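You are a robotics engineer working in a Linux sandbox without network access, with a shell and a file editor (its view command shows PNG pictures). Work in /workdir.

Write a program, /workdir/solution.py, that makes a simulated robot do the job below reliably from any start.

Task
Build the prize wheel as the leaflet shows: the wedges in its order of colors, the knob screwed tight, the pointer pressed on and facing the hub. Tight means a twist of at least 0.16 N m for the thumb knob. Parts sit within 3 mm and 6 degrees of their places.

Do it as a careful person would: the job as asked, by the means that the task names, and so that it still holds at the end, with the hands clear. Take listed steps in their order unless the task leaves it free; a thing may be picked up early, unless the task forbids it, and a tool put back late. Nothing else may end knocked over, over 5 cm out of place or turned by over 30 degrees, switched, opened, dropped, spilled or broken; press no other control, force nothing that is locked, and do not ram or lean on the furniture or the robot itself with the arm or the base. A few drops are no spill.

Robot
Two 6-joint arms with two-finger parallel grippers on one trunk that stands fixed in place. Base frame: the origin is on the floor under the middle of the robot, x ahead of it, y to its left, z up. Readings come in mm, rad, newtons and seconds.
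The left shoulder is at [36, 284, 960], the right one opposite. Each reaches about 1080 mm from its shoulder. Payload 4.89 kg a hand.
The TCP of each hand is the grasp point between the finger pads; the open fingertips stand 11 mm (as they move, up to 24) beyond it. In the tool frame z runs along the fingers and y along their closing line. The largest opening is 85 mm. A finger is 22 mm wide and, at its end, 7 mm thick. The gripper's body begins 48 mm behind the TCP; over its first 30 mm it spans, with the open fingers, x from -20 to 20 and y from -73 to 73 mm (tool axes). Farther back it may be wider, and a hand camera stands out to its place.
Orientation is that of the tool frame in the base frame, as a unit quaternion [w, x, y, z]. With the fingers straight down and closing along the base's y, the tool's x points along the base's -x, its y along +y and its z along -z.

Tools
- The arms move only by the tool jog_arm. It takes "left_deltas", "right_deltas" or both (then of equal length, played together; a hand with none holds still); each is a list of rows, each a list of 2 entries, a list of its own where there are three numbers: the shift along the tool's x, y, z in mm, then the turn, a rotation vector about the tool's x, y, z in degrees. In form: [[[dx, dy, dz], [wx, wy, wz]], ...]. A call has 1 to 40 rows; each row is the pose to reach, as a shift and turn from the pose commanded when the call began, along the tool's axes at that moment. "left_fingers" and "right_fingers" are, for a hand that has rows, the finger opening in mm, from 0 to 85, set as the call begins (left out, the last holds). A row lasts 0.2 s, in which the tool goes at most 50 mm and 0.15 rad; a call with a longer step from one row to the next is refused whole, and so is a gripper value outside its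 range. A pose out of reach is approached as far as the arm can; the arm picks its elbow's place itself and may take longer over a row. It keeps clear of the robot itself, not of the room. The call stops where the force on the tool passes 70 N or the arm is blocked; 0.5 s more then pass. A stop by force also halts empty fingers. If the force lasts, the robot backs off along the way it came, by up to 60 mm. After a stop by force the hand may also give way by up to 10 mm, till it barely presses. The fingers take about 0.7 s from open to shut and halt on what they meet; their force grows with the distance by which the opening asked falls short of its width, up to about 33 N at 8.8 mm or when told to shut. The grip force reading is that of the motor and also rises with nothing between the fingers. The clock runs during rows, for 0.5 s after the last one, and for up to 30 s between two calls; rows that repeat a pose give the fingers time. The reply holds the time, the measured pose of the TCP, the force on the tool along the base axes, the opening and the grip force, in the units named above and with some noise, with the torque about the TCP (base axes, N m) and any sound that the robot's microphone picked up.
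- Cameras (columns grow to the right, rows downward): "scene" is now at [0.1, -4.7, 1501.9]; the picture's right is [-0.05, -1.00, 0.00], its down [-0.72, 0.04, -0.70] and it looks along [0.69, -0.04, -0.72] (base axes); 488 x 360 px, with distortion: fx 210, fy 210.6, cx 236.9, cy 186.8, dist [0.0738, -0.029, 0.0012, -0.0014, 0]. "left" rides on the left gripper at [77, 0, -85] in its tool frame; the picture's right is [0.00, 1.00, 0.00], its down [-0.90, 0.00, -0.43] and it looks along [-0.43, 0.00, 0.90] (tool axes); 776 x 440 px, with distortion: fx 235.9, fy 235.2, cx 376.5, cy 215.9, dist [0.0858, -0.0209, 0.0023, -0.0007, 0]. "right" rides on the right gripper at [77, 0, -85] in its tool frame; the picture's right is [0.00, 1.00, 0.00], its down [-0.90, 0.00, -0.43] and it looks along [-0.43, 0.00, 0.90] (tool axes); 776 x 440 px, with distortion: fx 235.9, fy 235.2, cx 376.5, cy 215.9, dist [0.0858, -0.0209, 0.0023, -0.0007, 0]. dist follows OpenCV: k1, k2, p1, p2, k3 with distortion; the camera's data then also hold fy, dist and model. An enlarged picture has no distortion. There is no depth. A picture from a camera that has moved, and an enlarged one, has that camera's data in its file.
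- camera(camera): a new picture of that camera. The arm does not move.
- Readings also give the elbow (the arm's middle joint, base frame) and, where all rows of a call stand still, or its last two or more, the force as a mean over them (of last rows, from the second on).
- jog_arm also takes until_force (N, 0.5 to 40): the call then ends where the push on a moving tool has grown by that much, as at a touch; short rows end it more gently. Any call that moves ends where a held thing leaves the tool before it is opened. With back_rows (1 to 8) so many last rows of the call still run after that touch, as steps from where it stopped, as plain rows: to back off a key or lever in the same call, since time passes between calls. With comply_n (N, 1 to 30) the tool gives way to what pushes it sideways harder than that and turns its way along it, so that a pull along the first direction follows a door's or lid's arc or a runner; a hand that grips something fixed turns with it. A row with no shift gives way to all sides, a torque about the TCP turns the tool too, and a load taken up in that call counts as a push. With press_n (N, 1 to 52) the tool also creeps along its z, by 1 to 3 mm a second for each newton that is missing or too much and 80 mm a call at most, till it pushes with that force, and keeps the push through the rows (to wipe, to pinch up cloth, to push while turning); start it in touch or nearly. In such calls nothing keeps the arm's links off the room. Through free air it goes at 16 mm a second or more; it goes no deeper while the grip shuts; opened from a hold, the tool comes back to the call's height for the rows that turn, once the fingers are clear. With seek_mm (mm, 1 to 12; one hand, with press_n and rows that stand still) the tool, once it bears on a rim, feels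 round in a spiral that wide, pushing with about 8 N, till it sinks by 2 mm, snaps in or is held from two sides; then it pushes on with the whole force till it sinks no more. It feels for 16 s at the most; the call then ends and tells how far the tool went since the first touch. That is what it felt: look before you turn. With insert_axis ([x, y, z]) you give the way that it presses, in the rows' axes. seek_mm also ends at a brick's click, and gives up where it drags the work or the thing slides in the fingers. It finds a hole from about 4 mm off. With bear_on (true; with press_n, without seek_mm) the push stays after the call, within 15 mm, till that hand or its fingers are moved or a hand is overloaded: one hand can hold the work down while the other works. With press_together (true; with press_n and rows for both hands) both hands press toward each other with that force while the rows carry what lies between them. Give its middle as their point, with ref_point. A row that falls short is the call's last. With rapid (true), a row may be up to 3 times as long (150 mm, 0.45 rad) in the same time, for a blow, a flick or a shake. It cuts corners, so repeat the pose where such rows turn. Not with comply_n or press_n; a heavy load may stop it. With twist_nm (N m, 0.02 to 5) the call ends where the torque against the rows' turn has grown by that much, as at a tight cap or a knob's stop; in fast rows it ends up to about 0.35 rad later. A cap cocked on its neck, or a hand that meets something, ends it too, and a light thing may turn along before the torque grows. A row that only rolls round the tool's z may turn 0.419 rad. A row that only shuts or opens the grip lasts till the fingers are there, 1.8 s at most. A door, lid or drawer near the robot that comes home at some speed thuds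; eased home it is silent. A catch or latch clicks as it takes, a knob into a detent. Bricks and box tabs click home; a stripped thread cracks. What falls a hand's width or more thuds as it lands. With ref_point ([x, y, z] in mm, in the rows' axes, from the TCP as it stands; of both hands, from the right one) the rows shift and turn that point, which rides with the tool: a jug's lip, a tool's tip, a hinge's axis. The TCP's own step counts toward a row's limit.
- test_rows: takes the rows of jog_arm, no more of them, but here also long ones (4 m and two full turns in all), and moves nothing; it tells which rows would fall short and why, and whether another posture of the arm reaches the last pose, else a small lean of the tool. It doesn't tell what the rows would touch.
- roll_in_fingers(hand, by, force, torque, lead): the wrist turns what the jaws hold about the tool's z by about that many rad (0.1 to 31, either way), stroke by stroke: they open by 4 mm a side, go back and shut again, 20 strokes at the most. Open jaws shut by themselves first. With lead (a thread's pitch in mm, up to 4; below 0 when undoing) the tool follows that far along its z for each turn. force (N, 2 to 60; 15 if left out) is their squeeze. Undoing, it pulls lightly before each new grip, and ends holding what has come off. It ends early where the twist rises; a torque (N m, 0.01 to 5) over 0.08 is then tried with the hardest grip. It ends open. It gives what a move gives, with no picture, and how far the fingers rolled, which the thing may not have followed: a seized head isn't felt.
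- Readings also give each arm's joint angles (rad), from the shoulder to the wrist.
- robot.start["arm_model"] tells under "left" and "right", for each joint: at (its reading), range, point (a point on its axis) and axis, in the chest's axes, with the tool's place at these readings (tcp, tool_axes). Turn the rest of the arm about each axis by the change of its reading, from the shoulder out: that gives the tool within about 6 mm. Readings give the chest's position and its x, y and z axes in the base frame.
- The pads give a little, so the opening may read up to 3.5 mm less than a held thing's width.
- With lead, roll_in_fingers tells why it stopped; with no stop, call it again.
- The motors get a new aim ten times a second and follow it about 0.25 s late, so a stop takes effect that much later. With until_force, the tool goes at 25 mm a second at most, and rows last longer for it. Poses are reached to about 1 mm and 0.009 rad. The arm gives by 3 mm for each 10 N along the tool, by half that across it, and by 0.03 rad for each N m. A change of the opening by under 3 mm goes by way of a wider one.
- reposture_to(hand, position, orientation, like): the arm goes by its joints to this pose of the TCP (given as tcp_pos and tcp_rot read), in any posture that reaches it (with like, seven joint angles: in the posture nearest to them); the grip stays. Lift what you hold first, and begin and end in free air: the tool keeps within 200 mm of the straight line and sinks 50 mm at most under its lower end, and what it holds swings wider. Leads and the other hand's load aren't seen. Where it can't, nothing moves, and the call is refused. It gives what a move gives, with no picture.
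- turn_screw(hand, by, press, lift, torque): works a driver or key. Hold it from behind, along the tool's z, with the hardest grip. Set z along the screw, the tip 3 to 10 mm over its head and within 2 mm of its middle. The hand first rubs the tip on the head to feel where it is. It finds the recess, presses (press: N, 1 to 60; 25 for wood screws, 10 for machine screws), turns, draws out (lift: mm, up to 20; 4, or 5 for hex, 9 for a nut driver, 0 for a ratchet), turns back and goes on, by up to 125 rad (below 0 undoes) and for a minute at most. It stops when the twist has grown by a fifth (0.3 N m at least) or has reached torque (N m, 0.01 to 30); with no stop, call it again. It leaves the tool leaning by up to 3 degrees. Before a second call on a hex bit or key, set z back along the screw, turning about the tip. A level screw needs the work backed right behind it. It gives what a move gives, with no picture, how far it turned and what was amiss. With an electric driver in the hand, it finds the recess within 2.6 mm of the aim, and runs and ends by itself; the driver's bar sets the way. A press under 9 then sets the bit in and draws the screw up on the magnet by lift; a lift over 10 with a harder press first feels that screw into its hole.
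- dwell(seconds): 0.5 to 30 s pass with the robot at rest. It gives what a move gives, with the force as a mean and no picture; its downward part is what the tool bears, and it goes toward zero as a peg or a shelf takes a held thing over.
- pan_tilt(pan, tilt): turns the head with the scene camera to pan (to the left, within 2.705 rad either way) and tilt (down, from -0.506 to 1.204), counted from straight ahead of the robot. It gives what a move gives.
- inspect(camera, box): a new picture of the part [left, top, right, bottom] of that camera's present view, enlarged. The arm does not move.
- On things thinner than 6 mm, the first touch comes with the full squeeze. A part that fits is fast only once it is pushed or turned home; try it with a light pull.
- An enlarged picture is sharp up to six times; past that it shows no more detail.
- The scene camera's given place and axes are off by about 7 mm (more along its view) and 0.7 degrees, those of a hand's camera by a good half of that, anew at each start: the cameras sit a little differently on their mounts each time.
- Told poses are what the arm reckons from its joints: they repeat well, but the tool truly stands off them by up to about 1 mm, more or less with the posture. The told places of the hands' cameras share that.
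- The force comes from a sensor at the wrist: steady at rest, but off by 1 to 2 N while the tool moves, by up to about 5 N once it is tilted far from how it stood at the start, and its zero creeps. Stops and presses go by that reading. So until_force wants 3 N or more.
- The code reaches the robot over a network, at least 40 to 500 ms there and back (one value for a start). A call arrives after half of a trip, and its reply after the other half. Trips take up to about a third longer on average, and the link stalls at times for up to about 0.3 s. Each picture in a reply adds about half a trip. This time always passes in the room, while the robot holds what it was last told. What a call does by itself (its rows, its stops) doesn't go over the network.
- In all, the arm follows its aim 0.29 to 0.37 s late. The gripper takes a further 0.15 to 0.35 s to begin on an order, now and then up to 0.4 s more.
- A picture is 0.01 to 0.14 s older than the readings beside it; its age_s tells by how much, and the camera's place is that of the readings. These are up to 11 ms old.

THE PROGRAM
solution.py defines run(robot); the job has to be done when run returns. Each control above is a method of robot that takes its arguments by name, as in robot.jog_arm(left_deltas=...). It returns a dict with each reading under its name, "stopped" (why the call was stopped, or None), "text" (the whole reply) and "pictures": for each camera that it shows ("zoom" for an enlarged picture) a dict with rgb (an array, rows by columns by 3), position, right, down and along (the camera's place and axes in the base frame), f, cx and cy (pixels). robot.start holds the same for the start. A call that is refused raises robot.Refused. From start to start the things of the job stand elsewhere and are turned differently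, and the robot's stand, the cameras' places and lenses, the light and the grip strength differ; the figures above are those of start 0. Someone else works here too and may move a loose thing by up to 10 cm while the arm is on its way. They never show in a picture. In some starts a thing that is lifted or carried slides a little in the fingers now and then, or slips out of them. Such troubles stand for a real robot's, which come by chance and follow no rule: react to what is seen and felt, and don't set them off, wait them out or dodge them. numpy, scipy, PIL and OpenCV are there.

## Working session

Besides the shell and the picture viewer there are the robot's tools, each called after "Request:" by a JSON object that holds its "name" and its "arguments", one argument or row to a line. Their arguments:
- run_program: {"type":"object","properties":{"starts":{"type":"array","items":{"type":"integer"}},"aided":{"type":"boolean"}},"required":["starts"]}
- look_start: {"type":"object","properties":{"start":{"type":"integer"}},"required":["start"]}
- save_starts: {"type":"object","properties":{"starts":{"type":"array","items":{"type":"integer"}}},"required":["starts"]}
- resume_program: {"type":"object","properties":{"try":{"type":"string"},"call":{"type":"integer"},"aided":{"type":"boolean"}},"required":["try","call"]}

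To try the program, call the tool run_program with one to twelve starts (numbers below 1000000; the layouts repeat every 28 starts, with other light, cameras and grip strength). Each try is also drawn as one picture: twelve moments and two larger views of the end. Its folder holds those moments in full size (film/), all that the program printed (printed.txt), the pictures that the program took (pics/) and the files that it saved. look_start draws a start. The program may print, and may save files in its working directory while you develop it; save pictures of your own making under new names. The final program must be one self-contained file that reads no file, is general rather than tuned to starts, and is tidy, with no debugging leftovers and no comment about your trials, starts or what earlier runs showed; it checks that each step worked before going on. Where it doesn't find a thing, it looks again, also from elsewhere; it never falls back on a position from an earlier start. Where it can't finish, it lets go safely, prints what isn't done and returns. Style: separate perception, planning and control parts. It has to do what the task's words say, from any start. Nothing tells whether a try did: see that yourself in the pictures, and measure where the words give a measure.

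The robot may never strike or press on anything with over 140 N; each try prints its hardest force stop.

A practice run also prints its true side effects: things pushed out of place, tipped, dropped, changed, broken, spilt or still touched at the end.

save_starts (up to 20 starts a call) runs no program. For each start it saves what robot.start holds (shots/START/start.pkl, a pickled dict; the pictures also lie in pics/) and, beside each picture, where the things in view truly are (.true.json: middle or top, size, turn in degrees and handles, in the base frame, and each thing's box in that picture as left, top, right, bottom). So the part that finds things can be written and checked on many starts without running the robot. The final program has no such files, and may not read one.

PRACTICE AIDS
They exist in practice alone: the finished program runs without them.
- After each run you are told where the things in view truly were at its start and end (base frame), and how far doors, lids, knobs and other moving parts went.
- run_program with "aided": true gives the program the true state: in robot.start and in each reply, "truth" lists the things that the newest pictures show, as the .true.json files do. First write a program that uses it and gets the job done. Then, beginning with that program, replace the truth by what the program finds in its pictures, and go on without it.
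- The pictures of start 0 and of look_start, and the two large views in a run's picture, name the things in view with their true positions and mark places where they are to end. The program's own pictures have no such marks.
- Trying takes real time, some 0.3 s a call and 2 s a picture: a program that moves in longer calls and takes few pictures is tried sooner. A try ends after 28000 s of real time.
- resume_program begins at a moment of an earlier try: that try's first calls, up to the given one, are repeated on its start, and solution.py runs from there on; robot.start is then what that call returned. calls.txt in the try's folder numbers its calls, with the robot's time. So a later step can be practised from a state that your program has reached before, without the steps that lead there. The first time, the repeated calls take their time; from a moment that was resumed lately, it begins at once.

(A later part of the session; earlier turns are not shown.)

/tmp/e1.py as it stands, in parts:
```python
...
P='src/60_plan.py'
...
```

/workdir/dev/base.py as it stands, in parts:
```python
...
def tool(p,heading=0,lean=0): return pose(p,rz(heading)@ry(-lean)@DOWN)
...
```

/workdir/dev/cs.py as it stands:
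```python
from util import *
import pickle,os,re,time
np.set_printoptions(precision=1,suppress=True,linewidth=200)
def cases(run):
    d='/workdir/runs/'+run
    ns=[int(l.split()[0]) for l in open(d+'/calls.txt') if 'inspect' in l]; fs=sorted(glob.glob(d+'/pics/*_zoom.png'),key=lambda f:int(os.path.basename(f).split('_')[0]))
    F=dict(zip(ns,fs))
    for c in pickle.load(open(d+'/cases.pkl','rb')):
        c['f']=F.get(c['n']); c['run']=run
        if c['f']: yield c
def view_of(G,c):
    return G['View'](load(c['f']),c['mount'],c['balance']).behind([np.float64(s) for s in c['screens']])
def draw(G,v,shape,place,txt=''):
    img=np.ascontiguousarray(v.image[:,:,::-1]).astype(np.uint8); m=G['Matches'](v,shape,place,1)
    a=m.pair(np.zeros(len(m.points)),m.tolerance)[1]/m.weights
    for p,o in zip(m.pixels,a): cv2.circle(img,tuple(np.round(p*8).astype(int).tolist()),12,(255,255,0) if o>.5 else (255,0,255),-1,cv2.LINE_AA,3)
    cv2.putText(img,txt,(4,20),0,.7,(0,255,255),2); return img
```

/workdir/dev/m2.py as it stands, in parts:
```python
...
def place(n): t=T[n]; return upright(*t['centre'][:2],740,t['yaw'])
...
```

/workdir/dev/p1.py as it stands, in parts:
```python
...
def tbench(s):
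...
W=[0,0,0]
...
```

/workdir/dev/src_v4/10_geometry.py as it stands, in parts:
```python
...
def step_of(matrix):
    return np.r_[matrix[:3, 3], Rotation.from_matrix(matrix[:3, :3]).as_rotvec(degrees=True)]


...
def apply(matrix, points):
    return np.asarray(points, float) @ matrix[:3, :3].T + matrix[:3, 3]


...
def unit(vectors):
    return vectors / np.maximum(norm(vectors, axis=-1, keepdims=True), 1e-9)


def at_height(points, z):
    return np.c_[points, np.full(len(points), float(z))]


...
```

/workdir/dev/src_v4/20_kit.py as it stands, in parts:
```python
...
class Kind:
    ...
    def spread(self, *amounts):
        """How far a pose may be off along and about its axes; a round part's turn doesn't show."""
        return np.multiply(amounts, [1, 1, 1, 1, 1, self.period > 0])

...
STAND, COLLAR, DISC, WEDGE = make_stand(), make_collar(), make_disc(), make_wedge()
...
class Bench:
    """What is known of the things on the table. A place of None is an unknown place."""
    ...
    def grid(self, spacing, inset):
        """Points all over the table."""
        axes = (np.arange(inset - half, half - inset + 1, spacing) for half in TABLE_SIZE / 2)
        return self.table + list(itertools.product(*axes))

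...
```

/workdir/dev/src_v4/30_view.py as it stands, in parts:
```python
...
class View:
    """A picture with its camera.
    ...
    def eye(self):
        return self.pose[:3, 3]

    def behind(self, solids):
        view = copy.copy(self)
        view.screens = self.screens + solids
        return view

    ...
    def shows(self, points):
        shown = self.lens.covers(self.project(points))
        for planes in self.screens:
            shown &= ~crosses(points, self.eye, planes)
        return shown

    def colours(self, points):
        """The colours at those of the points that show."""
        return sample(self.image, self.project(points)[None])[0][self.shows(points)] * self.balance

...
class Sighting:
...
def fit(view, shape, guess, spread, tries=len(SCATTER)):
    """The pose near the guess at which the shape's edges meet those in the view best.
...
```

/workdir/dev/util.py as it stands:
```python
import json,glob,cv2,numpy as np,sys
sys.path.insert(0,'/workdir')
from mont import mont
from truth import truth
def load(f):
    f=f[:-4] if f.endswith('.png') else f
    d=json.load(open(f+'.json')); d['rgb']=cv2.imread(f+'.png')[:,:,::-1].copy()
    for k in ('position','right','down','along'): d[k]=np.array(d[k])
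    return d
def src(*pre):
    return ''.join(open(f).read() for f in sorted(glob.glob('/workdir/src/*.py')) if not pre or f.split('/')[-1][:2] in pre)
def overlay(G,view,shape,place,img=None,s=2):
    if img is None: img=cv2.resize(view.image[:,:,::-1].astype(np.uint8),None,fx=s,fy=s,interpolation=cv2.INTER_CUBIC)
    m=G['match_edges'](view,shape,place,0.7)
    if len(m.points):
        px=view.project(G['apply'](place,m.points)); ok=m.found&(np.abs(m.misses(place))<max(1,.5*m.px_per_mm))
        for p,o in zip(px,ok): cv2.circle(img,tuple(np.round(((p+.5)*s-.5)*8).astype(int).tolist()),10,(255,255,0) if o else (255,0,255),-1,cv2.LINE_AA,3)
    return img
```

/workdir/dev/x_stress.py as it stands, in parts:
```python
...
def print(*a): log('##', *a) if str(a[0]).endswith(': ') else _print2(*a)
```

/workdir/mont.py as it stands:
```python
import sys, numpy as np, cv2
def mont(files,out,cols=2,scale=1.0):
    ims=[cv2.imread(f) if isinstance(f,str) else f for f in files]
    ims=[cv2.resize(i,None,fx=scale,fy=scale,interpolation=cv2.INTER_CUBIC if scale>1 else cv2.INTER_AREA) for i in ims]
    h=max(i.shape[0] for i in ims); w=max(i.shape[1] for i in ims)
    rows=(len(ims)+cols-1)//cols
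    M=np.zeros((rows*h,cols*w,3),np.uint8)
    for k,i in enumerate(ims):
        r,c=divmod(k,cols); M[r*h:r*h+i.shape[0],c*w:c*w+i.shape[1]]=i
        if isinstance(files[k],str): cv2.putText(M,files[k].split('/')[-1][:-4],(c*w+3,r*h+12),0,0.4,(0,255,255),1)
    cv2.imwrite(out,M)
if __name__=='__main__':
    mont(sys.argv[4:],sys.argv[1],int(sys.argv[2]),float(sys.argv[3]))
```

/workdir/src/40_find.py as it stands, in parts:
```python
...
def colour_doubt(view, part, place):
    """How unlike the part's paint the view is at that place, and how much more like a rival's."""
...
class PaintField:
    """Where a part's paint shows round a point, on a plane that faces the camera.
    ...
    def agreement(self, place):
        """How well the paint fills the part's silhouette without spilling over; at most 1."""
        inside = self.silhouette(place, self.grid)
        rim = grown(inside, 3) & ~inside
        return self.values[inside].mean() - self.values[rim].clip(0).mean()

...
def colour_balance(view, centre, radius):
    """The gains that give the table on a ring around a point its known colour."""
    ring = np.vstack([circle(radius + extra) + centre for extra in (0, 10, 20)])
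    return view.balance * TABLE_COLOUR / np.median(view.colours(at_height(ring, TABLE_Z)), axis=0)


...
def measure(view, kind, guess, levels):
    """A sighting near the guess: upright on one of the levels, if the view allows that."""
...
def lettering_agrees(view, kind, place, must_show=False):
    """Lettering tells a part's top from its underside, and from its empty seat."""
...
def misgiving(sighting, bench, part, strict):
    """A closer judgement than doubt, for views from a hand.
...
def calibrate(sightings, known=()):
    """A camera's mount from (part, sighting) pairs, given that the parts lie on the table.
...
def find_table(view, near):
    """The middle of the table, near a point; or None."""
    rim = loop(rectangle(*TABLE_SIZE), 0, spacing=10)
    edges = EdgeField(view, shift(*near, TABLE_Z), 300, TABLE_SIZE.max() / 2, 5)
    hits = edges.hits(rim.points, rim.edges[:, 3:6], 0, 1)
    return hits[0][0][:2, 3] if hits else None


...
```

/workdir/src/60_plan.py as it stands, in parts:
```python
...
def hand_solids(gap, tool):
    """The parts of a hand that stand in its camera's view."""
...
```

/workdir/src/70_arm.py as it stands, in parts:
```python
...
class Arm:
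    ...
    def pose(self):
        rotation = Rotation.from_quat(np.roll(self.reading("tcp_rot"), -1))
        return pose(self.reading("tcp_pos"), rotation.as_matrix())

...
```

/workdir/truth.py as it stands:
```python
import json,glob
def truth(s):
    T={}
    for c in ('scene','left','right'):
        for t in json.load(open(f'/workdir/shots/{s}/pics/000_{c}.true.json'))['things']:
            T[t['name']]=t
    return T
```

```bash
cd /workdir && ls runs/031_start2853/pics/*.png | wc -l; python3 mont.py /tmp/m.png 8 0.24 $(ls runs/031_start2853/pics/*.png | sort -t/ -k4 -n | sed -n 1,88p)
```

```text
365
```

View /tmp/m.png

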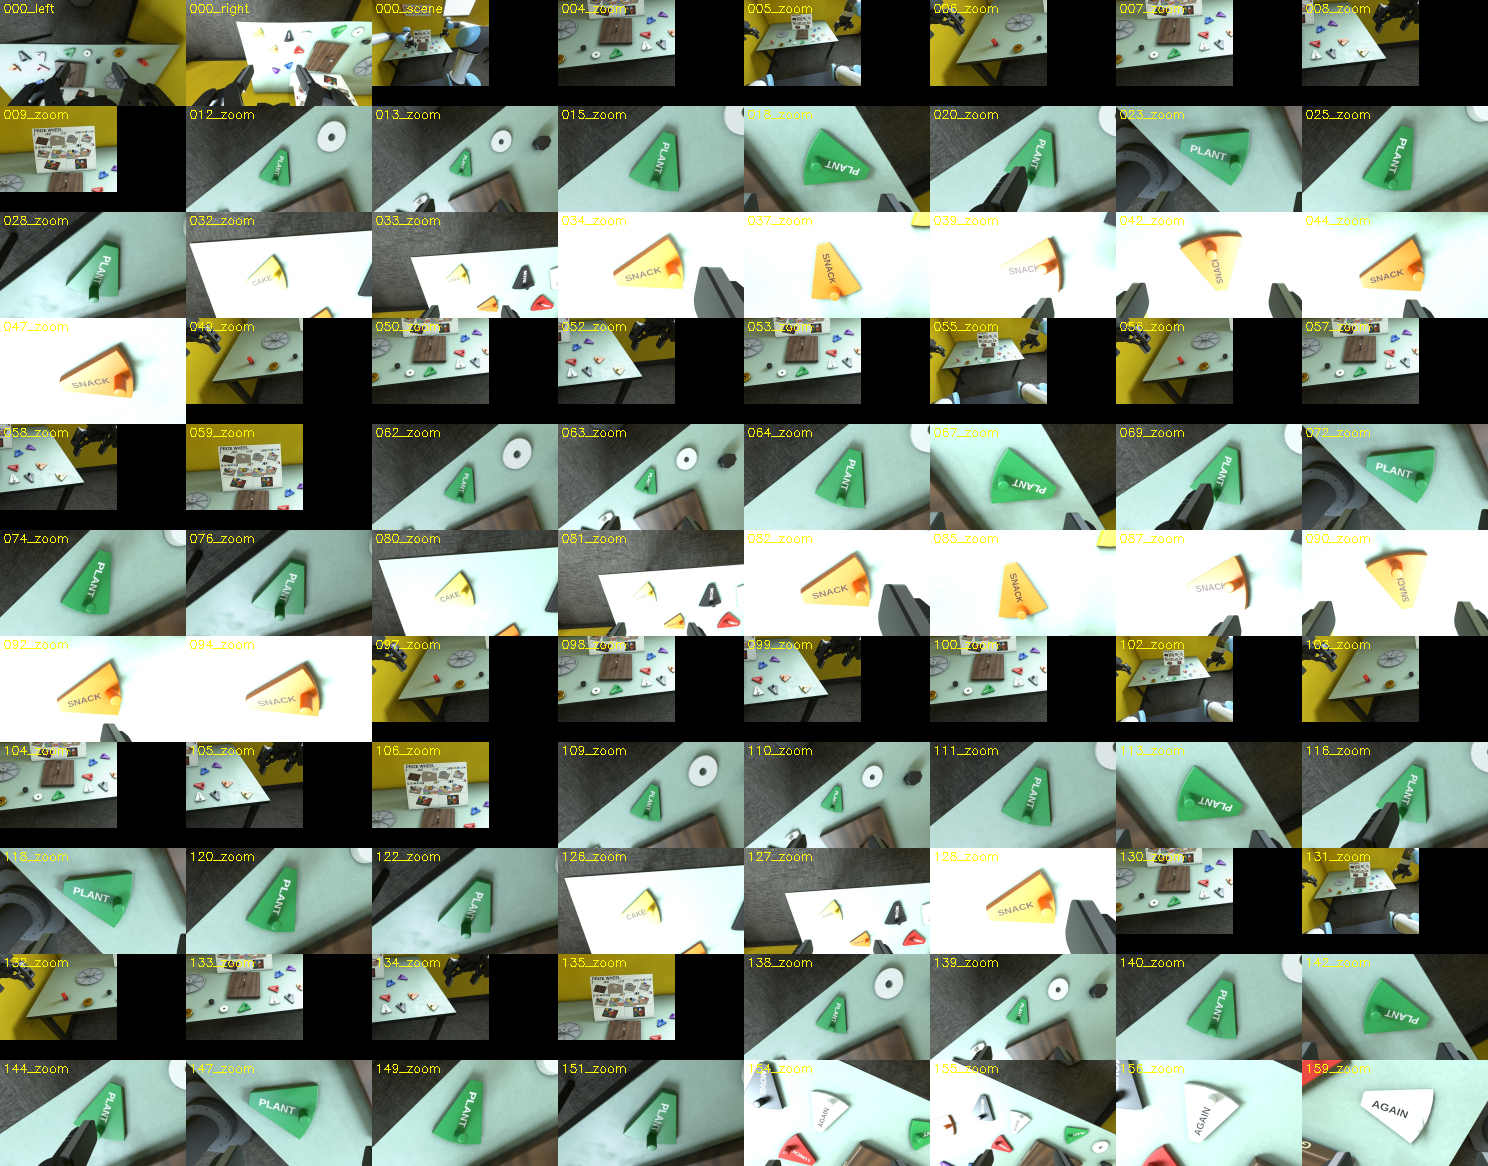

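```bash
cd /workdir && python3 - <<'EOF'
import glob,json,os
from mont import mont
fs=sorted(glob.glob('runs/031_start2853/pics/*_zoom.png'),key=lambda f:int(f.split('/')[-1].split('_')[0]))
fs=[f for f in fs if json.load(open(f[:-4]+'.json'))['position'][2]<1400]
n=lambda f:int(f.split('/')[-1].split('_')[0])
print([n(f) for f in fs])
os.system('python3 mont.py /tmp/m.png 8 0.24 '+' '.join([f for f in fs if n(f)>215][:88]))
EOF
cat src/30_view.py
```

```text
[12, 13, 15, 18, 20, 23, 25, 28, 32, 33, 34, 37, 39, 42, 44, 47, 62, 63, 64, 67, 69, 72, 74, 76, 80, 81, 82, 85, 87, 90, 92, 94, 109, 110, 111, 113, 116, 118, 120, 122, 126, 127, 128, 138, 139, 140, 142, 144, 147, 149, 151, 154, 155, 156, 159, 161, 163, 166, 168, 178, 184, 185, 188, 189, 194, 195, 199, 206, 208, 216, 219, 226, 227, 229, 230, 236, 237, 240, 246, 247, 250, 251, 256, 257, 260, 267, 268, 270, 271, 276, 277, 281, 287, 288, 290, 293, 295, 301, 303, 305, 307, 309, 311, 314, 316, 318, 320, 322, 325, 327, 329, 331, 334, 336, 338, 341, 343, 346, 348, 351, 353, 355, 358, 364, 365, 367, 368, 373, 374, 376, 383, 384, 386, 388, 390, 392, 394, 396, 399, 401, 403, 409, 410, 412, 415, 417, 419, 421, 423, 425, 427, 430, 432, 435, 437, 439, 441, 444, 446, 449, 452, 454, 456, 458, 461, 463, 466, 469, 471, 473, 475, 482, 483, 485, 487, 489, 491, 493, 495, 497, 499, 506, 507, 509, 511, 513, 515, 517, 520, 522, 524, 526, 528, 530, 536, 537, 540, 542, 544, 546, 548, 550, 552, 554, 556, 558, 562, 564, 566, 568, 571, 573, 575, 577, 579, 583, 585, 587, 589, 592, 594, 596, 599, 601, 604, 606, 612, 613, 615, 617, 619, 621, 623, 625, 628, 630, 637, 638, 640, 641, 646, 647, 649, 655, 656, 658, 659, 664, 665, 668, 674, 675, 678, 679, 684, 685, 688, 694, 695, 697, 698, 703, 704, 706, 707, 708, 709, 710, 711, 712, 713, 714, 715, 718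, 724, 725, 727, 728, 733, 734, 737, 743, 744, 746, 747, 752, 753, 758, 809, 812, 823, 824, 828, 834, 835, 837, 838, 843, 844, 848, 856, 857]
# ======================================================================
# Perception
# ======================================================================

PIXEL_CENTRE = 0.5


def sample(image, pixels):
    """Bilinear samples of an image at a two-dimensional array of pixels."""
    if pixels.size == 0:
        return np.zeros(pixels.shape[:2] + image.shape[2:], np.float32)
    return cv2.remap(image, pixels.astype(np.float32), None, cv2.INTER_LINEAR,
                     borderMode=cv2.BORDER_REPLICATE)


def gradients(image, blur):
    smooth = cv2.GaussianBlur(image, (0, 0), blur)
    return (cv2.Sobel(smooth, cv2.CV_32F, 1, 0, scale=1 / 8),
            cv2.Sobel(smooth, cv2.CV_32F, 0, 1, scale=1 / 8))


def grown(mask, cells):
    return cv2.dilate(np.uint8(mask), None, iterations=cells) > 0


def told_pose(picture):
    axes = np.column_stack([picture[key] for key in ("right", "down", "along")])
    return pose(picture["position"], Rotation.from_matrix(axes).as_matrix())


class Lens:
    """Maps points in a camera's own frame to pixels."""

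    def __init__(self, picture):
        self.focal = np.array([picture["f"], picture.get("fy", picture["f"])])
        self.centre = np.array([picture["cx"], picture["cy"]]) - PIXEL_CENTRE
        self.dist = picture.get("dist", np.zeros(5))
        self.size = np.array(picture["rgb"].shape[1::-1])

    def project(self, points):
        flat = points[..., :2] / np.maximum(points[..., 2:], 1e-3)
        x, y = np.moveaxis(flat, -1, 0)
        k1, k2, p1, p2, k3 = self.dist
        r2 = np.minimum(x * x + y * y, 1.1 * norm(self.size / 2 / self.focal) ** 2)
        radial = 1 + r2 * (k1 + r2 * (k2 + r2 * k3))
        u, v = np.clip(x, -3, 3), np.clip(y, -3, 3)
        bent = np.stack([x * radial + 2 * p1 * u * v + p2 * (r2 + 2 * u * u),
                         y * radial + 2 * p2 * u * v + p1 * (r2 + 2 * v * v)], axis=-1)
        return bent * self.focal + self.centre

    def covers(self, pixels, margin=2):
        return ((pixels > margin) & (pixels < self.size - 1 - margin)).all(axis=-1)


class View:
    """A picture with its camera.

    mount corrects the told pose and balance the colours; screens are solids in the way.
    """

    def __init__(self, picture, mount=np.eye(4), balance=np.ones(3)):
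        self.lens, self.told = Lens(picture), told_pose(picture)
        self.mount, self.balance, self.screens = mount, balance, []
        self.image = np.asarray(picture["rgb"], np.float32)
        self.slopes = gradients(self.image, 0.8)
        self.grain = max(float(np.median(norm(self.slopes[0], axis=2))), 0.3)

    @property
    def pose(self):
        return self.told @ self.mount

    @property
    def eye(self):
        return self.pose[:3, 3]

    def behind(self, solids):
        view = copy.copy(self)
        view.screens = self.screens + solids
        return view

    def project(self, points, mount=None):
        camera = self.pose if mount is None else self.told @ mount
        return self.lens.project(apply(inv(camera), points))

    def shows(self, points):
        shown = self.lens.covers(self.project(points))
        for planes in self.screens:
            shown &= ~crosses(points, self.eye, planes)
        return shown

    def colours(self, points):
        """The colours at those of the points that show."""
        return sample(self.image, self.project(points)[None])[0][self.shows(points)] * self.balance

    def edges_across(self, pixels, along, span, count):
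        """The offsets and strengths (0 to 1) of the best edges that run beside each pixel."""
        normals = along[:, ::-1] * [1, -1]
        offsets = np.arange(-np.ceil(span) - 1, np.ceil(span) + 2)
        line = pixels[:, None] + offsets[:, None] * normals[:, None]
        slope_x, slope_y = (sum(sample(slope, line + k * along[:, None]) for k in (-2, 0, 2)) / 3
                            for slope in self.slopes)
        across, lengthwise = (norm(slope_x * way[:, None, :1] + slope_y * way[:, None, 1:], axis=2)
                              for way in (normals, along))
        before, middle, after = across[:, :-2], across[:, 1:-1], across[:, 2:]
        is_peak = (middle >= before) & (middle > after) & (middle > 2 * lengthwise[:, 1:-1])
        bend = np.maximum(2 * middle - before - after, 5e-7)
        offsets = offsets[1:-1] + (after - before) / (2 * bend)
        strengths = is_peak * middle ** 1.5 / (middle ** 1.5 + (2 * self.grain) ** 1.5)
        best = np.argsort(-strengths, axis=1)[:, :count]
        return [np.float32(np.take_along_axis(array, best, 1)) for array in (offsets, strengths)]


class Matches:
    """The edge points of a shape that show at a pose, with the picture's edges within reach mm."""

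    def __init__(self, view, shape, place, reach):
        eye, screens = apply(inv(place), view.eye), [planes @ place for planes in view.screens]
        points, tangents, weights = shape.seen_from(eye, screens)
        inside = view.lens.covers(view.project(apply(place, points)), 4)
        self.view, self.points = view, points[inside]
        self.weights = weights[inside] / max(weights[inside].sum(), len(shape.points) / 8)
        self.pixels = view.project(apply(place, self.points))
        along = unit(view.project(apply(place, self.points + 0.1 * tangents[inside])) - self.pixels)
        self.normals = along[:, ::-1] * [1, -1]
        px_per_mm = view.lens.focal[0] / norm(eye)
        self.tolerance = np.hypot(0.7, 0.3 * px_per_mm)
        self.span = max(reach * px_per_mm, 3 * self.tolerance)
        count = 3 + int(reach / 2)
        self.offsets, self.strengths = view.edges_across(self.pixels, along, self.span, count)

    def shifts(self, place, mount=None):
        """How far the points move across their edges, in pixels, for another pose or mount."""
        pixels = self.view.project(apply(place, self.points), mount)
        return ((pixels - self.pixels) * self.normals).sum(1)

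    def pair(self, shifts, tolerance):
        """For shifted points: the way to the edge that suits each best, and its support."""
        misses = self.offsets - np.float32(shifts)[..., None]
        agreement = self.strengths * np.exp(-0.5 * (misses / np.float32(tolerance)) ** 2)
        best = agreement.argmax(-1)[..., None]
        misses, agreement = (np.take_along_axis(array, best, -1)[..., 0]
                             for array in (misses, agreement))
        return misses, agreement * self.weights

    def support(self, shifts):
        """The share of the shape's edges that the picture confirms."""
        return self.pair(shifts, self.tolerance)[1].sum(-1)


EVIDENCE = 60       # what full support weighs against a pose's distance from the guess
SCATTER = np.vstack([np.zeros(6), np.random.default_rng(0).normal(size=(149, 6))])


@dataclass(eq=False)
class Sighting:
    view: View
    place: np.ndarray
    support: float
    clarity: float = 1.0

    @property
    def merit(self):
        return self.support * self.clarity

    def slid(self, point, z):
        """The place, slid along the line of sight till one of its points is at that height."""
        return shift(*along_sight(self.view.eye, point, z) - point) @ self.place

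    def standing_at(self, z, kind):
        """The upright pose at that height which looks most like the place."""
        middle = kind.plan.points.mean(0)
        point = apply(self.slid(apply(self.place, middle), z + middle[2]), middle)
        return upright(*point, yaw_of(self.place)) @ shift(*-middle)


def fit(view, shape, guess, spread, tries=len(SCATTER)):
    """The pose near the guess at which the shape's edges meet those in the view best.

    spread tells how far the guess may be off, along and about the shape's own axes.
    """
    def place_for(values):
        return guess @ motion(values * spread)

    def climb(starts, reach):
        """From each start up to the nearest peak; gives the distinct peaks, the best first."""
        matches, values = Matches(view, shape, place_for(starts[0]), reach), starts
        nudged = starts[0] + np.eye(6) / 100
        slope = 100 * np.array([matches.shifts(place_for(row)) for row in nudged])
        narrowing = np.geomspace(matches.span / 5, matches.tolerance / 2, 7)
        for tolerance in narrowing.clip(matches.tolerance):
            misses, shares = matches.pair((values - starts[0]) @ slope, tolerance)
            pull = shares * EVIDENCE / tolerance ** 2
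            stiffness = (pull[:, None] * slope) @ slope.T + np.eye(6)
            force = (pull * misses) @ slope.T - values
            values = values + np.linalg.solve(stiffness, force[..., None])[..., 0]
        shifts = (values - starts[0]) @ slope
        supports, peaks = matches.support(shifts), []
        scores = supports - (values ** 2).sum(1) / (2 * EVIDENCE)
        for k in np.argsort(-scores):
            if (np.abs(shifts[k] - shifts[peaks[:4]]) @ matches.weights > tolerance).all():
                peaks.append(k)
        return [(scores[k], supports[k], values[k]) for k in peaks[:4]]

    def polish(peak):
        return climb(peak[2][None], 1.5)[0]

    reach = 2 + 2 * max(spread[:2])
    rough = climb(SCATTER[:tries], reach)[0][2]
    peaks = climb(rough + SCATTER[:tries] / 2, 0.7 * reach)
    _, support, values = max(map(polish, peaks[:1 + tries // 40]), key=lambda peak: peak[0])
    return Sighting(view, place_for(values), support)
```

View /tmp/m.png

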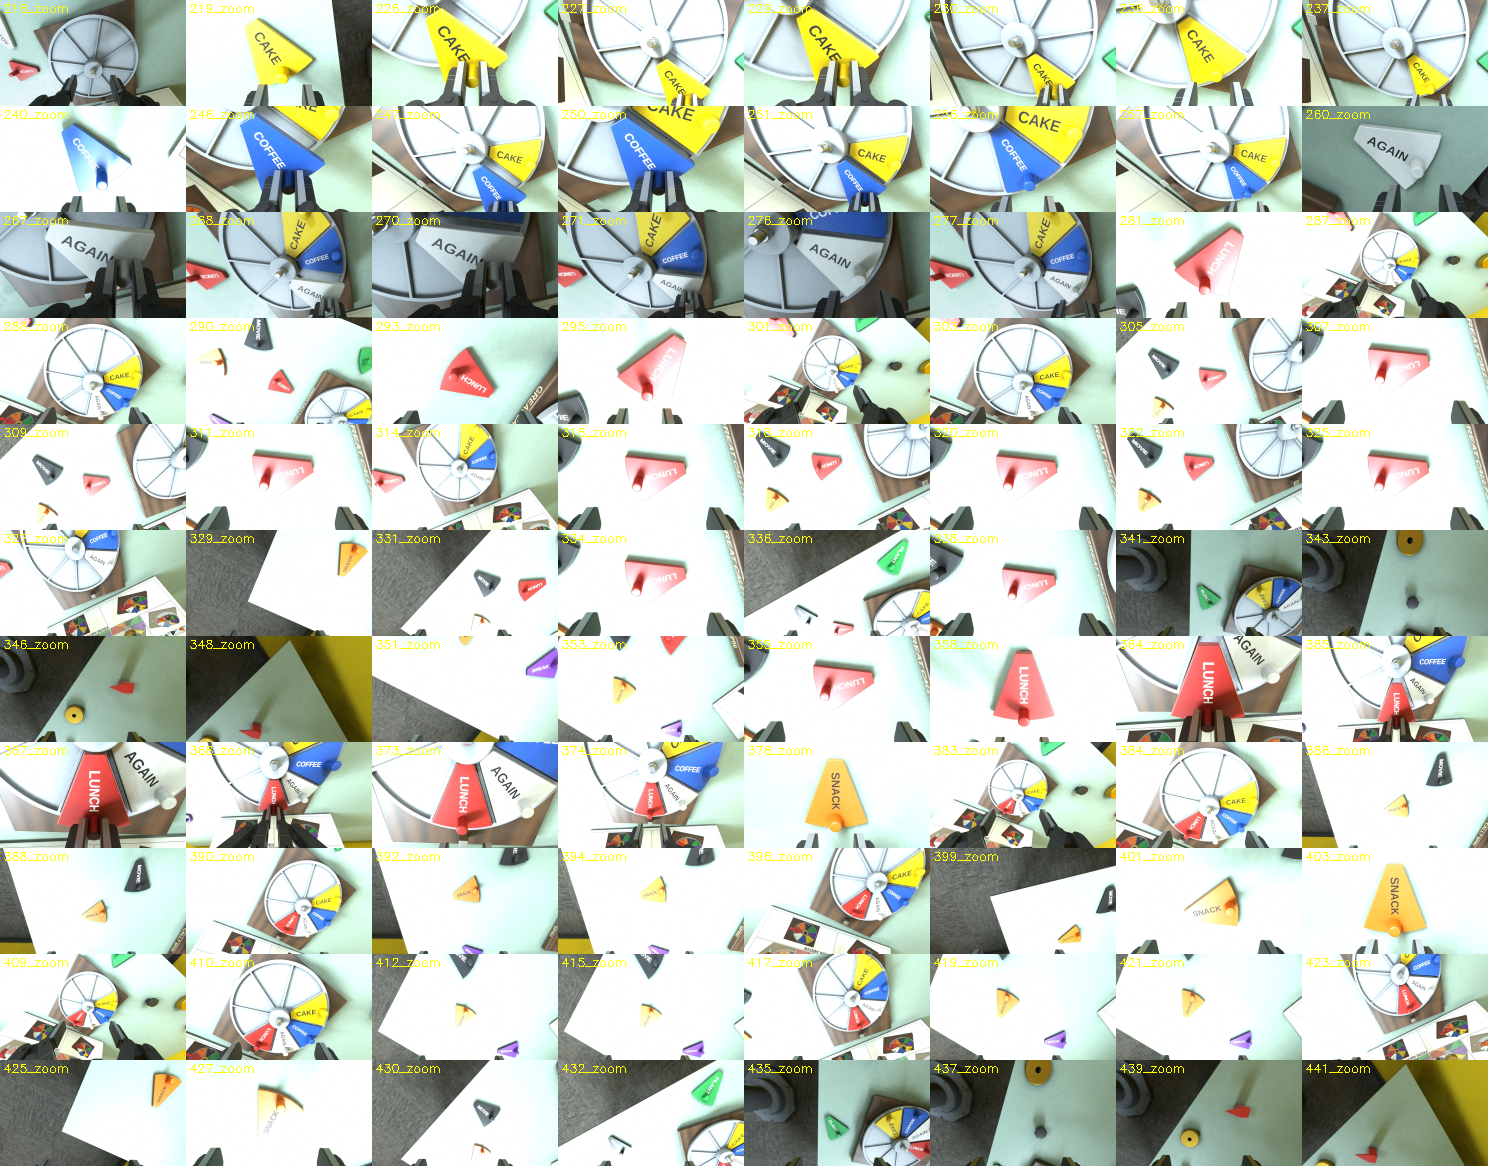

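```bash
cd /workdir/dev && cat > t14.py <<'EOF'
from util import *
exec(src('10','20','30','40'))
np.set_printoptions(precision=2,suppress=True,linewidth=200)
rows=[]
tabs={}
for d in sorted(glob.glob('/workdir/runs/*_start*'))+sorted(glob.glob('/workdir/shots/*')):
    s=int(d.split('/')[-1].split('start')[-1])
    if s in [r[0] for r in rows] or not glob.glob(d+'/pics/000_right.png'): continue
    if s%28 not in tabs: tabs[s%28]=find_table(View(load(f'/workdir/shots/{s%28}/pics/000_scene')),[830,0])
    b=Bench(); b.table=tabs[s%28]; g=b.grid(25,30); g=at_height(g[g[:,0]<b.table[0]+50],740)
    r=[s]
    for c in ('scene','left','right'):
        v=View(load(d+'/pics/000_'+c)); col=v.colours(g)
        r+=[(col.max(1)>250).mean(),(col.min(1)>250).mean(),np.percentile(col[:,1],60)]
    rows.append(r)
A=np.array(rows); print(len(A))
for k,c in enumerate(('scene','left','right')):
    print(c,'G60 percentiles',np.percentile(A[:,3+3*k],[0,10,50,90,100]))
    print('  ',[(int(r[0]),round(r[1+3*k],2),round(r[2+3*k],2)) for r in A[np.argsort(-A[:,1+3*k])][:8].tolist()])
EOF
python3 t14.py; for f in t4 t9 t10 t11 t12 t13; do echo "== $f"; head -c 1500 $f.py; done
```

```text
113
scene G60 percentiles [103.54 119.65 142.11 163.06 195.84]
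   [(12, 0.18, 0.09), (2807, 0.15, 0.07), (14, 0.15, 0.06), (2835, 0.12, 0.01), (2844, 0.12, 0.04), (2814, 0.1, 0.03), (2852, 0.09, 0.0), (20, 0.09, 0.0)]
left G60 percentiles [ 96.19 124.13 146.   178.18 232.69]
   [(2820, 0.35, 0.28), (2844, 0.3, 0.21), (58, 0.28, 0.0), (2826, 0.26, 0.17), (64, 0.25, 0.03), (2806, 0.24, 0.02), (9, 0.23, 0.2), (2818, 0.23, 0.07)]
right G60 percentiles [132.01 145.82 172.5  197.61 254.2 ]
   [(2853, 0.5, 0.35), (12, 0.39, 0.23), (54, 0.36, 0.23), (20, 0.34, 0.18), (1017, 0.28, 0.25), (18, 0.25, 0.14), (2816, 0.24, 0.12), (7, 0.21, 0.1)]
== t4
"""python3 t4.py filter runs...: re-run recognise on recorded cases"""
from t1 import *
def bench_of(c):
    if 'things' not in c: return bench_at(c['run'],c['n'])
    B=Bench(); B.table=c['table']
    for p in [B.leaflet,B.stand]+B.parts: p.place,p.fitted=c['things'].get(p.name,(None,False))
    return B
def again(c,leeway=9):
    B=bench_of(c); p=[p for p in [B.stand]+B.parts if p.name==c['name']][0]; p.place=c['place']; v=view_of(G,c); lost=c['args'][1] is True or c['args'][2] is True
    r=recognise(v,B,p,c['args'][0],lost,leeway); return B,p,v,r,misgiving(r,B,p,lost)
if __name__=='__main__':
  out=[]
  for run in sys.argv[2:]:
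    txt=[]
    for c in cases(run):
        lost=c['what']=='sight' and (c['args'][1] is True or c['args'][2] is True); n=c['n']; name=c.get('name','')
        if c['what']!='sight' or not c['true'] or not eval(sys.argv[1]): continue
        B,p,v,r,m=again(c); T=c['true'][0]; d=norm(apply(r.place,p.kind.middle)[:2]-apply(T,p.kind.middle)[:2]); right=d<8 and abs(tilt_of(r.place)-c['true'][1])<8
        vis=v.lens.covers(v.project(apply(T,p.kind.middle)),25); ok=m<-.3 and r.support>.55
        if ok==right==vis: txt.append('%d:%.1f'%(n,m))
        else: txt.append('[%d %s d%.0f t%.0f/%d s%.2f m%.2f vis%d]'%(n,name[:3],d,tilt_of(r.place),c['true'][1],r.support,m,vis)); out.append(draw(G,v,p.kind.shape,r.place,'%s %d'%(run[9:],n)))
    print(run,' '.join(txt),flush=True)
  if out: mont(out,'/tmp/m%s.png'%os.environ.get('O',''),6,.36)
== t9
from t1 import *
import json
def picture(run,n):
    d=json.load(open('/workdir/runs/%s/pics/%03d_zoom.json'%(run,n))); d['rgb']=cv2.imread('/workdir/runs/%s/pics/%03d_zoom.png'%(run,n))[:,:,::-1]; return d
def case(run,dev,ngroup,ns,side):
    st=pickle.load(open(sorted(glob.glob('/workdir/runs/%s/state*.pkl'%dev))[-4],'rb')); B=bench_at(dev,st['n']); e=st['eyes'][side]
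    V=lambda n: View(picture(run,n),e['mount'],e['balance'])
    for _ in range(2):
        s=recognise_group(V(ngroup),B.wheel,770); B.move_wheel(s.place)
    print('group',s.support,yaw_of(s.place))
    p=[w for w in B.wedges if 'black' in w.name][0]
    for n,reach,lost in ns:
        p.place=B.seat(p); p.fitted=not lost
        v=V(n).behind(solids_of(t for t in B.assembly if t is not p))
        m=measure(v,p.kind,p.place,B.levels(p)); r=recognise(v,B,p,reach,lost,9)
        for x in (m,r):
            print(n,step_of(inv(B.seat(p))@x.place).round(1),'sup %.2f col %.2f mis %.2f let %s agr %.2f'%(x.support,colour_doubt(v,p,x.place),misgiving(x,B,p,lost),lettering_agrees(v,p.kind,x.place),PaintField(v,B,p,apply(x.place,p.kind.middle),22).agreement(x.place)))
        out.append(draw(G,v,p.kind.shape,r.place,str(n)))
out=[]
if __name__=='__main__':
    case('021_start2819','023_start2819',288,[(294,15,False),(298,110,True),(300,35,True),(302,110,True),(373,110,True),(375,35,True),(379,110,True)],'left')
    mont(out,'/tmp/m.png',2,1)
== t10
"""empty pockets must not be taken for seated wedges"""
from t1 import *
from multiprocessing import Pool
def one(run):
    rows=[]
    for c in cases(run):
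        if c['what']=='load' or c['n']<60: continue
        if c['what']=='group' and c['group'][0][0] not in('disc','stand'): continue
        if c['what']=='sight' and not (c['args'][1] is True): continue
        try: B=bench_at(run,c['n'])
        except IndexError: continue
        if not B.disc.fitted or B.cover.fitted: continue
        if c['what']=='group' and c['group'][0][0]=='disc': B.move_wheel(c['group'][0][1])
        v=view_of(G,c)
        for p in B.wedges:
            if p.fitted or p.name[:3] not in('whi','bla') : continue
            if p is B.loose[0] and c['what']=='group' : continue
            s=B.seat(p)
            if v.shows(apply(s,p.kind.plan.points)).mean()<.4: continue
            p.place=s; m=measure(v,p.kind,s,B.levels(p))
            rows.append((misgiving(m,B,p,True),m.support,run,c['n'],p.name,B.in_pocket(p,m.place),lettering_agrees(v,p.kind,m.place),v.shows(apply(m.place,p.kind.lettering)).mean(),c['what']))
    return rows
if __name__=='__main__':
    runs=[os.path.basename(os.path.dirname(f)) for f in sorted(glob.glob('/workdir/runs/0[12][378]*/cases.pkl')) if '013' not in f]
    rows=sorted(sum(Pool(4).map(one,runs),[]))
    print(len(runs),len(rows))
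    for r in rows[:25]: print('%.2f sup %.2f'%r[:2],*r[2:])
== t11
from t1 import *
from t9 import picture
exec(src('60'))
run='024_start2827'
def bench(yaw):
    B=Bench(); B.stand.place=upright(845.5,74.5,740,-7); B.disc.place=upright(845.5,74.5,770,yaw); B.disc.fitted=True
    W={w.name.split()[0]:w for w in B.wedges}
    for k,n in enumerate('red white blue yellow purple green black orange'.split()): B.pockets[W[n]]=45*k
    W['yellow'].fitted=True; W['yellow'].place=B.seat(W['yellow']); return B,W
cam=pose([77,0,-85],np.column_stack([[0,1,0],unit(np.array([-.9,0,-.43])),unit(np.array([-.43,0,.9]))]))
def setup(n,yaw):
    B,W=bench(yaw); v=View(picture(run,n)); tool=v.told@inv(cam)
    b=W['blue']; b.place=raised(B.seat(b),38 if n==142 else 13)
    return B,W,v.behind(hand_solids(12,tool)).behind(solids_of([B.stand,b]))
if __name__=='__main__':
  for n,yaw in ((142,-7),(145,-7)):
    B,W,v=setup(n,yaw); y=W['yellow']
    s=fit(v,shape_of(B.wheel,B.disc.place),B.disc.place,DISC.spread(3,3,.5,.2,.2,4)); B.move_wheel(s.place); print(n,'sup %.2f yaw %.1f'%(s.support,yaw_of(s.place)))
    for a in (-45,0,45,90):
        p=B.disc.place@turn(z=a)@inv(B.disc.place)@y.place
        print('  turn',a,'shown',[int(v.shows(apply(p,f)).sum()) for f in WEDGE.faces],'of',[len(f) for f in WEDGE.faces],'doubt %.2f'%colour_doubt(v,y,p))
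    print('  ->',yaw_of(recognise_group(v,B.wheel,770).place))
== t12
"""pocket counting margins, and colour of held parts"""
from t1 import *
from multiprocessing import Pool
def one(run):
    g,l=[],[]
    for c in cases(run):
        if c['what']=='sight': continue
        try: B=bench_at(run,c['n']-1)
        except (IndexError,KeyError): continue
        if 0 and len(c['group'])>1 and c['group'][0][0]=='disc':
            v=view_of(G,c); P={p.name:p for p in B.parts}; D=c['group'][0][1]; sc=[]
            for a in range(0,360,45):
                ch=D@turn(z=a)@inv(D); e=0
                for name,pl in c['group'][1:]:
                    e+=v.shows(apply(ch@pl,P[name].kind.faces[0])).mean()*(1-2*min(colour_doubt(v,P[name],ch@pl),1))
                sc.append(e)
            pr=np.sqrt(np.abs(wrap(np.arange(0,360,45)))/180)
            keep=min((pr-sc)[1:])+sc[0]
            back=min(min(np.delete(np.roll(pr,k)-sc,0))-(pr[k]-sc[0]) for k in range(1,8))
            g.append((keep,back,v.eye[2],len(c['group'])-1,run,c['n']))
        if c['what']=='load' and B.loose:
            p=B.loose[0]; v=view_of(G,c); s=measure_held(v,p.kind,c['tool'],c['hold'])
            sh=v.shows(apply(s.place,p.kind.faces[0])).mean() if p.kind.faces else 1
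            top=colour_doubt(v,replace(p,kind=replace(p.kind,faces=p.kind.faces[:1])),s.place)
            l.append((colour_doubt(v,p,s.place),top,s.support,sh,bool(p.kind.lettering) and not lettering_agrees(v,p.kind,s.place),p.name,run,c['n']))
    return g,l
if __name__=='__main__':
    runs=[os.path.basename(== t13
from t11 import *
B,W,v=setup(144,-7); tool=v.told@inv(cam); hold=inv(tool)@raised(B.seat(W['blue']),13)
for n in (144,144,150,153,156):
    v=View(picture(run,n)); tool=v.told@inv(cam); v=v.behind(hand_solids(12,tool))
    s=measure_held(v,WEDGE,tool,hold); print(n,'%.2f'%s.support,step_of(inv(tool@hold)@s.place),'col %.2f'%colour_doubt(v,W['blue'],s.place),v.shows(apply(s.place,WEDGE.lettering)).mean()); hold=inv(tool)@s.place
```

```bash
cd /workdir/dev && cat t1.py | head -40; cat > t15.py <<'EOF'
"""samples of loose wedges in the overexposed run"""
from p1 import *
run='031_start2853'
cam=pose([77,0,-85],np.column_stack([[0,1,0],unit(np.array([-.9,0,-.43])),unit(np.array([-.43,0,.9]))]))
b=tbench(25); W={w.name.split()[0]:w for w in b.wedges}
pic=lambda n: load('/workdir/runs/%s/pics/%03d_zoom'%(run,n))
gone=dict(yellow=219,blue=240,white=260,red=358,orange=630,black=649,green=668,purple=688)
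if __name__=='__main__':
    w=copy.copy(W['white']); mount=np.eye(4); S=[]
    for n in (156,159,161,163,166,168):
        S.append((w,fit(View(pic(n),mount),WEDGE.shape,w.place,WEDGE.spread(5,5,6,2,2,3)))); mount,pl,mis=calibrate(S); w.place=pl[w]
    bal=colour_balance(View(pic(154),mount),w.place[:2,3],WEDGE.radius+10); print(step_of(mount),mis,bal.tolist())
    rows=[]
    for f in sorted(glob.glob('/workdir/runs/%s/pics/*_zoom.json'%run)):
        n=int(f.split('/')[-1][:3]); P=pic(n)
        if P['position'][2]>1400 or np.percentile(P['rgb'][...,1],80)<240: continue
        v=View(P,mount,bal); tool=v.told@inv(cam)
        v=v.behind(hand_solids(28 if tool[2,3]<816 and tool[2,3]>805 else 85,tool))
        for k,w in W.items():
            if n>gone[k] or v.shows(w.corners).mean()<.8: continue
            s=measure(v,WEDGE,w.place,[740]); rows.append((n,k,s.place,s.support,v.screens))
    pickle.dump((mount,bal,rows),open('over.pkl','wb')); print(len(rows))
EOF
python3 t15.py; cat > t16.py <<'EOF'
from t15 import *
mount,bal,rows=pickle.load(open('over.pkl','rb'))
from collections import defaultdict
R=defaultdict(list)
for n,k,pl,sup,scr in rows:
    v=View(pic(n),mount,bal).behind(scr); s=Sighting(v,pl,sup); w=W[k]
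    rival=min((colour_doubt(v,o,pl),j) for j,o in W.items() if j!=k)
    R[k].append((n,sup,colour_doubt(v,w,pl),rival[0],lettering_agrees(v,WEDGE,pl),misgiving(s,b,w,False),misgiving(s,b,w,True),PaintField(v,b,w,apply(pl,WEDGE.middle),22).agreement(pl)))
    if (n,k) in ((33,'yellow'),(33,'orange'),(281,'red'),(295,'red'),(307,'red'),(376,'orange'),(403,'orange'),(388,'orange'),(394,'orange'),(419,'orange')):
        print(k,np.round(R[k][-1],2).tolist(),rival[1],[np.median(v.colours(apply(pl,f))/bal,axis=0) for f in WEDGE.faces])
for k,r in R.items():
    r=np.array(r,float); print(k,len(r),'median sup %.2f col %.2f rival %.2f'%tuple(np.median(r[:,1:4],0)),'rival better %d'%(r[:,3]<r[:,2]).sum(),'no lettering %d'%(r[:,4]==0).sum(),'sup ok %d'%(r[:,1]>.55).sum(),'ok %d strict %d'%(((r[:,1]>.55)&(r[:,5]<-.3)).sum(),((r[:,1]>.55)&(r[:,6]<-.3)).sum()),'agr %.2f'%np.median(r[:,7]))
EOF
python3 t16.py
```

```text
from cs import *
exec(src('10','20','30','40')); G=globals()
def bench_at(run,n):
    f=[f for f in sorted(glob.glob('/workdir/runs/%s/state*.pkl'%run)) if int(f[-7:-4])<=n][-1]; st=pickle.load(open(f,'rb')); B=Bench(); B.table=st['table']
    for p in [B.leaflet,B.stand]+B.parts:
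        p.place,p.fitted,k=st['parts'][p.name]
        if k is not None: B.pockets[p]=k
    B.wedges.sort(key=lambda w: st['order'].index(w.name)); return B
def run_case(c,out=None):
    B=bench_at(c['run'],c['n']); p=[p for p in B.parts if p.name==c['name']][0]; p.place=c['place']; v=view_of(G,c); t=time.time()
    r=recognise(v,B,p,c['args'][0],True,9); T=c['true'][0]; mid=apply(T,[*p.kind.middle[:2],0]); mid[2]=max(mid[2],740)+13; vis=v.lens.covers(v.project(mid),25)
    r.clarity=misgiving(r,B,p,True); r.ok=r.clarity<-.3 and r.support>.55
    d=norm(apply(r.place,p.kind.middle)[:2]-mid[:2]) if r else -1
    if out is not None:
        img=draw(G,v,p.kind.shape,r.place,'') if r else np.ascontiguousarray(v.image[:,:,::-1]).astype(np.uint8)
        cv2.putText(img,'%s %d'%(c['run'][9:],c['n']),(4,30),0,1,(0,255,255),2)
        sp=paint_spots(v,B,p,p.centre)
        for q in sp: cv2.circle(img,tuple(v.project(q).astype(int).tolist()),6,(0,255,255),2)
        if sp:
            f=PaintField(v,B,p,sp[0],26).values; img[-159:,:159]=cv2.resize(np.uint8(f*127+128),(159,159),interpolation=0)[...,None]
        out.append(img)
    return vis,d,r,time.time()-t
if __name__=='__main__':
    out=[]
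    for a in sys.argv[1:]:
        s,ns=a.split(':')
        for c in cases('016_start'+s if len(s)<4 else s):
            if c['what']=='sight' and str(c['n']) in ns.split(','):
                vis,d,r,t=run_case(c,out); print(s,c['n'],c['name'],'true',c['true'][1],'vis',vis,'d %.0f'%d,r and '%s t%.0f sup %.2f mis %.2f foot %.0f'%(r.ok,tilt_of(r.place),r.support,r.clarity,G[c['name'].split()[-1].upper()].foot(r.place)[2]),'%.0fs'%t)
    mont(out,'/tmp/m.png',6,.36)
[ 4.3 -3.8  2.6 -0.2 -0.5 -0.1] 2.2345381263029407 [0.7445934848070079, 0.7659202319854549, 0.687960687960688]
176
yellow [33.0, 0.46, 0.13, 1.35, 1.0, -0.23, 0.09, 0.06] orange [array([254.9, 255. , 227.5]), array([254.8, 254.5, 118.4])]
orange [33.0, 0.85, 0.17, 0.31, 1.0, -0.57, -0.47, 0.76] yellow [array([254.9, 215. , 108.3]), array([216.8,  95.2,  24.6])]
red [281.0, 0.93, 0.06, 0.42, 0.0, -0.07, 0.21, 0.16] orange [array([254.8, 202.4, 205.6]), array([172.7,  43.4,  31.4])]
red [295.0, 0.93, 0.07, 0.5, 0.0, -0.06, 0.25, 0.08] orange [array([255. , 210. , 210.5]), array([182.2,  46.7,  35.2])]
red [307.0, 0.88, 0.07, 0.51, 0.0, -0.0, 0.3, 0.08] orange [array([254.7, 224.8, 232. ]), array([188.7,  59.1,  46.2])]
orange [376.0, 0.92, 0.83, 0.09, 1.0, 0.01, 0.16, 0.6] yellow [array([254.7, 204.5,  87.3]), array([254.4, 178.1,  57.2])]
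orange [388.0, 0.83, 1.14, 0.07, 1.0, 0.41, 0.49, 0.84] yellow [array([254.7, 220.5, 141.7]), array([255. , 210.1, 118. ])]
orange [394.0, 0.91, 1.63, 0.19, 1.0, 0.81, 1.14, 0.03] yellow [array([254.8, 254.7, 149.2]), array([255. , 255. , 143.9])]
orange [403.0, 0.95, 1.11, 0.07, 1.0, 0.26, 0.49, 0.34] yellow [array([254.9, 213.2,  92.7]), array([254.4, 183.8,  58.6])]
orange [419.0, 0.88, 1.52, 0.09, 1.0, 0.74, 0.94, 0.4] yellow [array([254.9, 231.8, 133.7]), array([255. , 229.6, 125. ])]
yellow 7 median sup 0.62 col 0.13 rival 1.36 rival better 0 no lettering 0 sup ok 4 ok 4 strict 2 agr 0.06
red 23 median sup 0.89 col 0.07 rival 0.52 rival better 1 no lettering 9 sup ok 23 ok 14 strict 14 agr 0.75
orange 72 median sup 0.86 col 0.24 rival 0.19 rival better 38 no lettering 5 sup ok 68 ok 33 strict 26 agr 0.31
black 34 median sup 0.77 col 0.04 rival 0.54 rival better 3 no lettering 3 sup ok 34 ok 31 strict 23 agr 0.06
green 13 median sup 0.80 col 0.03 rival 2.84 rival better 0 no lettering 0 sup ok 13 ok 13 strict 12 agr 0.75
white 8 median sup 0.81 col 0.08 rival 2.27 rival better 0 no lettering 0 sup ok 8 ok 8 strict 4 agr -0.02
blue 1 median sup 0.92 col 0.13 rival 1.08 rival better 0 no lettering 0 sup ok 1 ok 1 strict 1 agr -0.11
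purple 18 median sup 0.88 col 0.04 rival 0.96 rival better 0 no lettering 10 sup ok 18 ok 8 strict 8 agr 0.67
```

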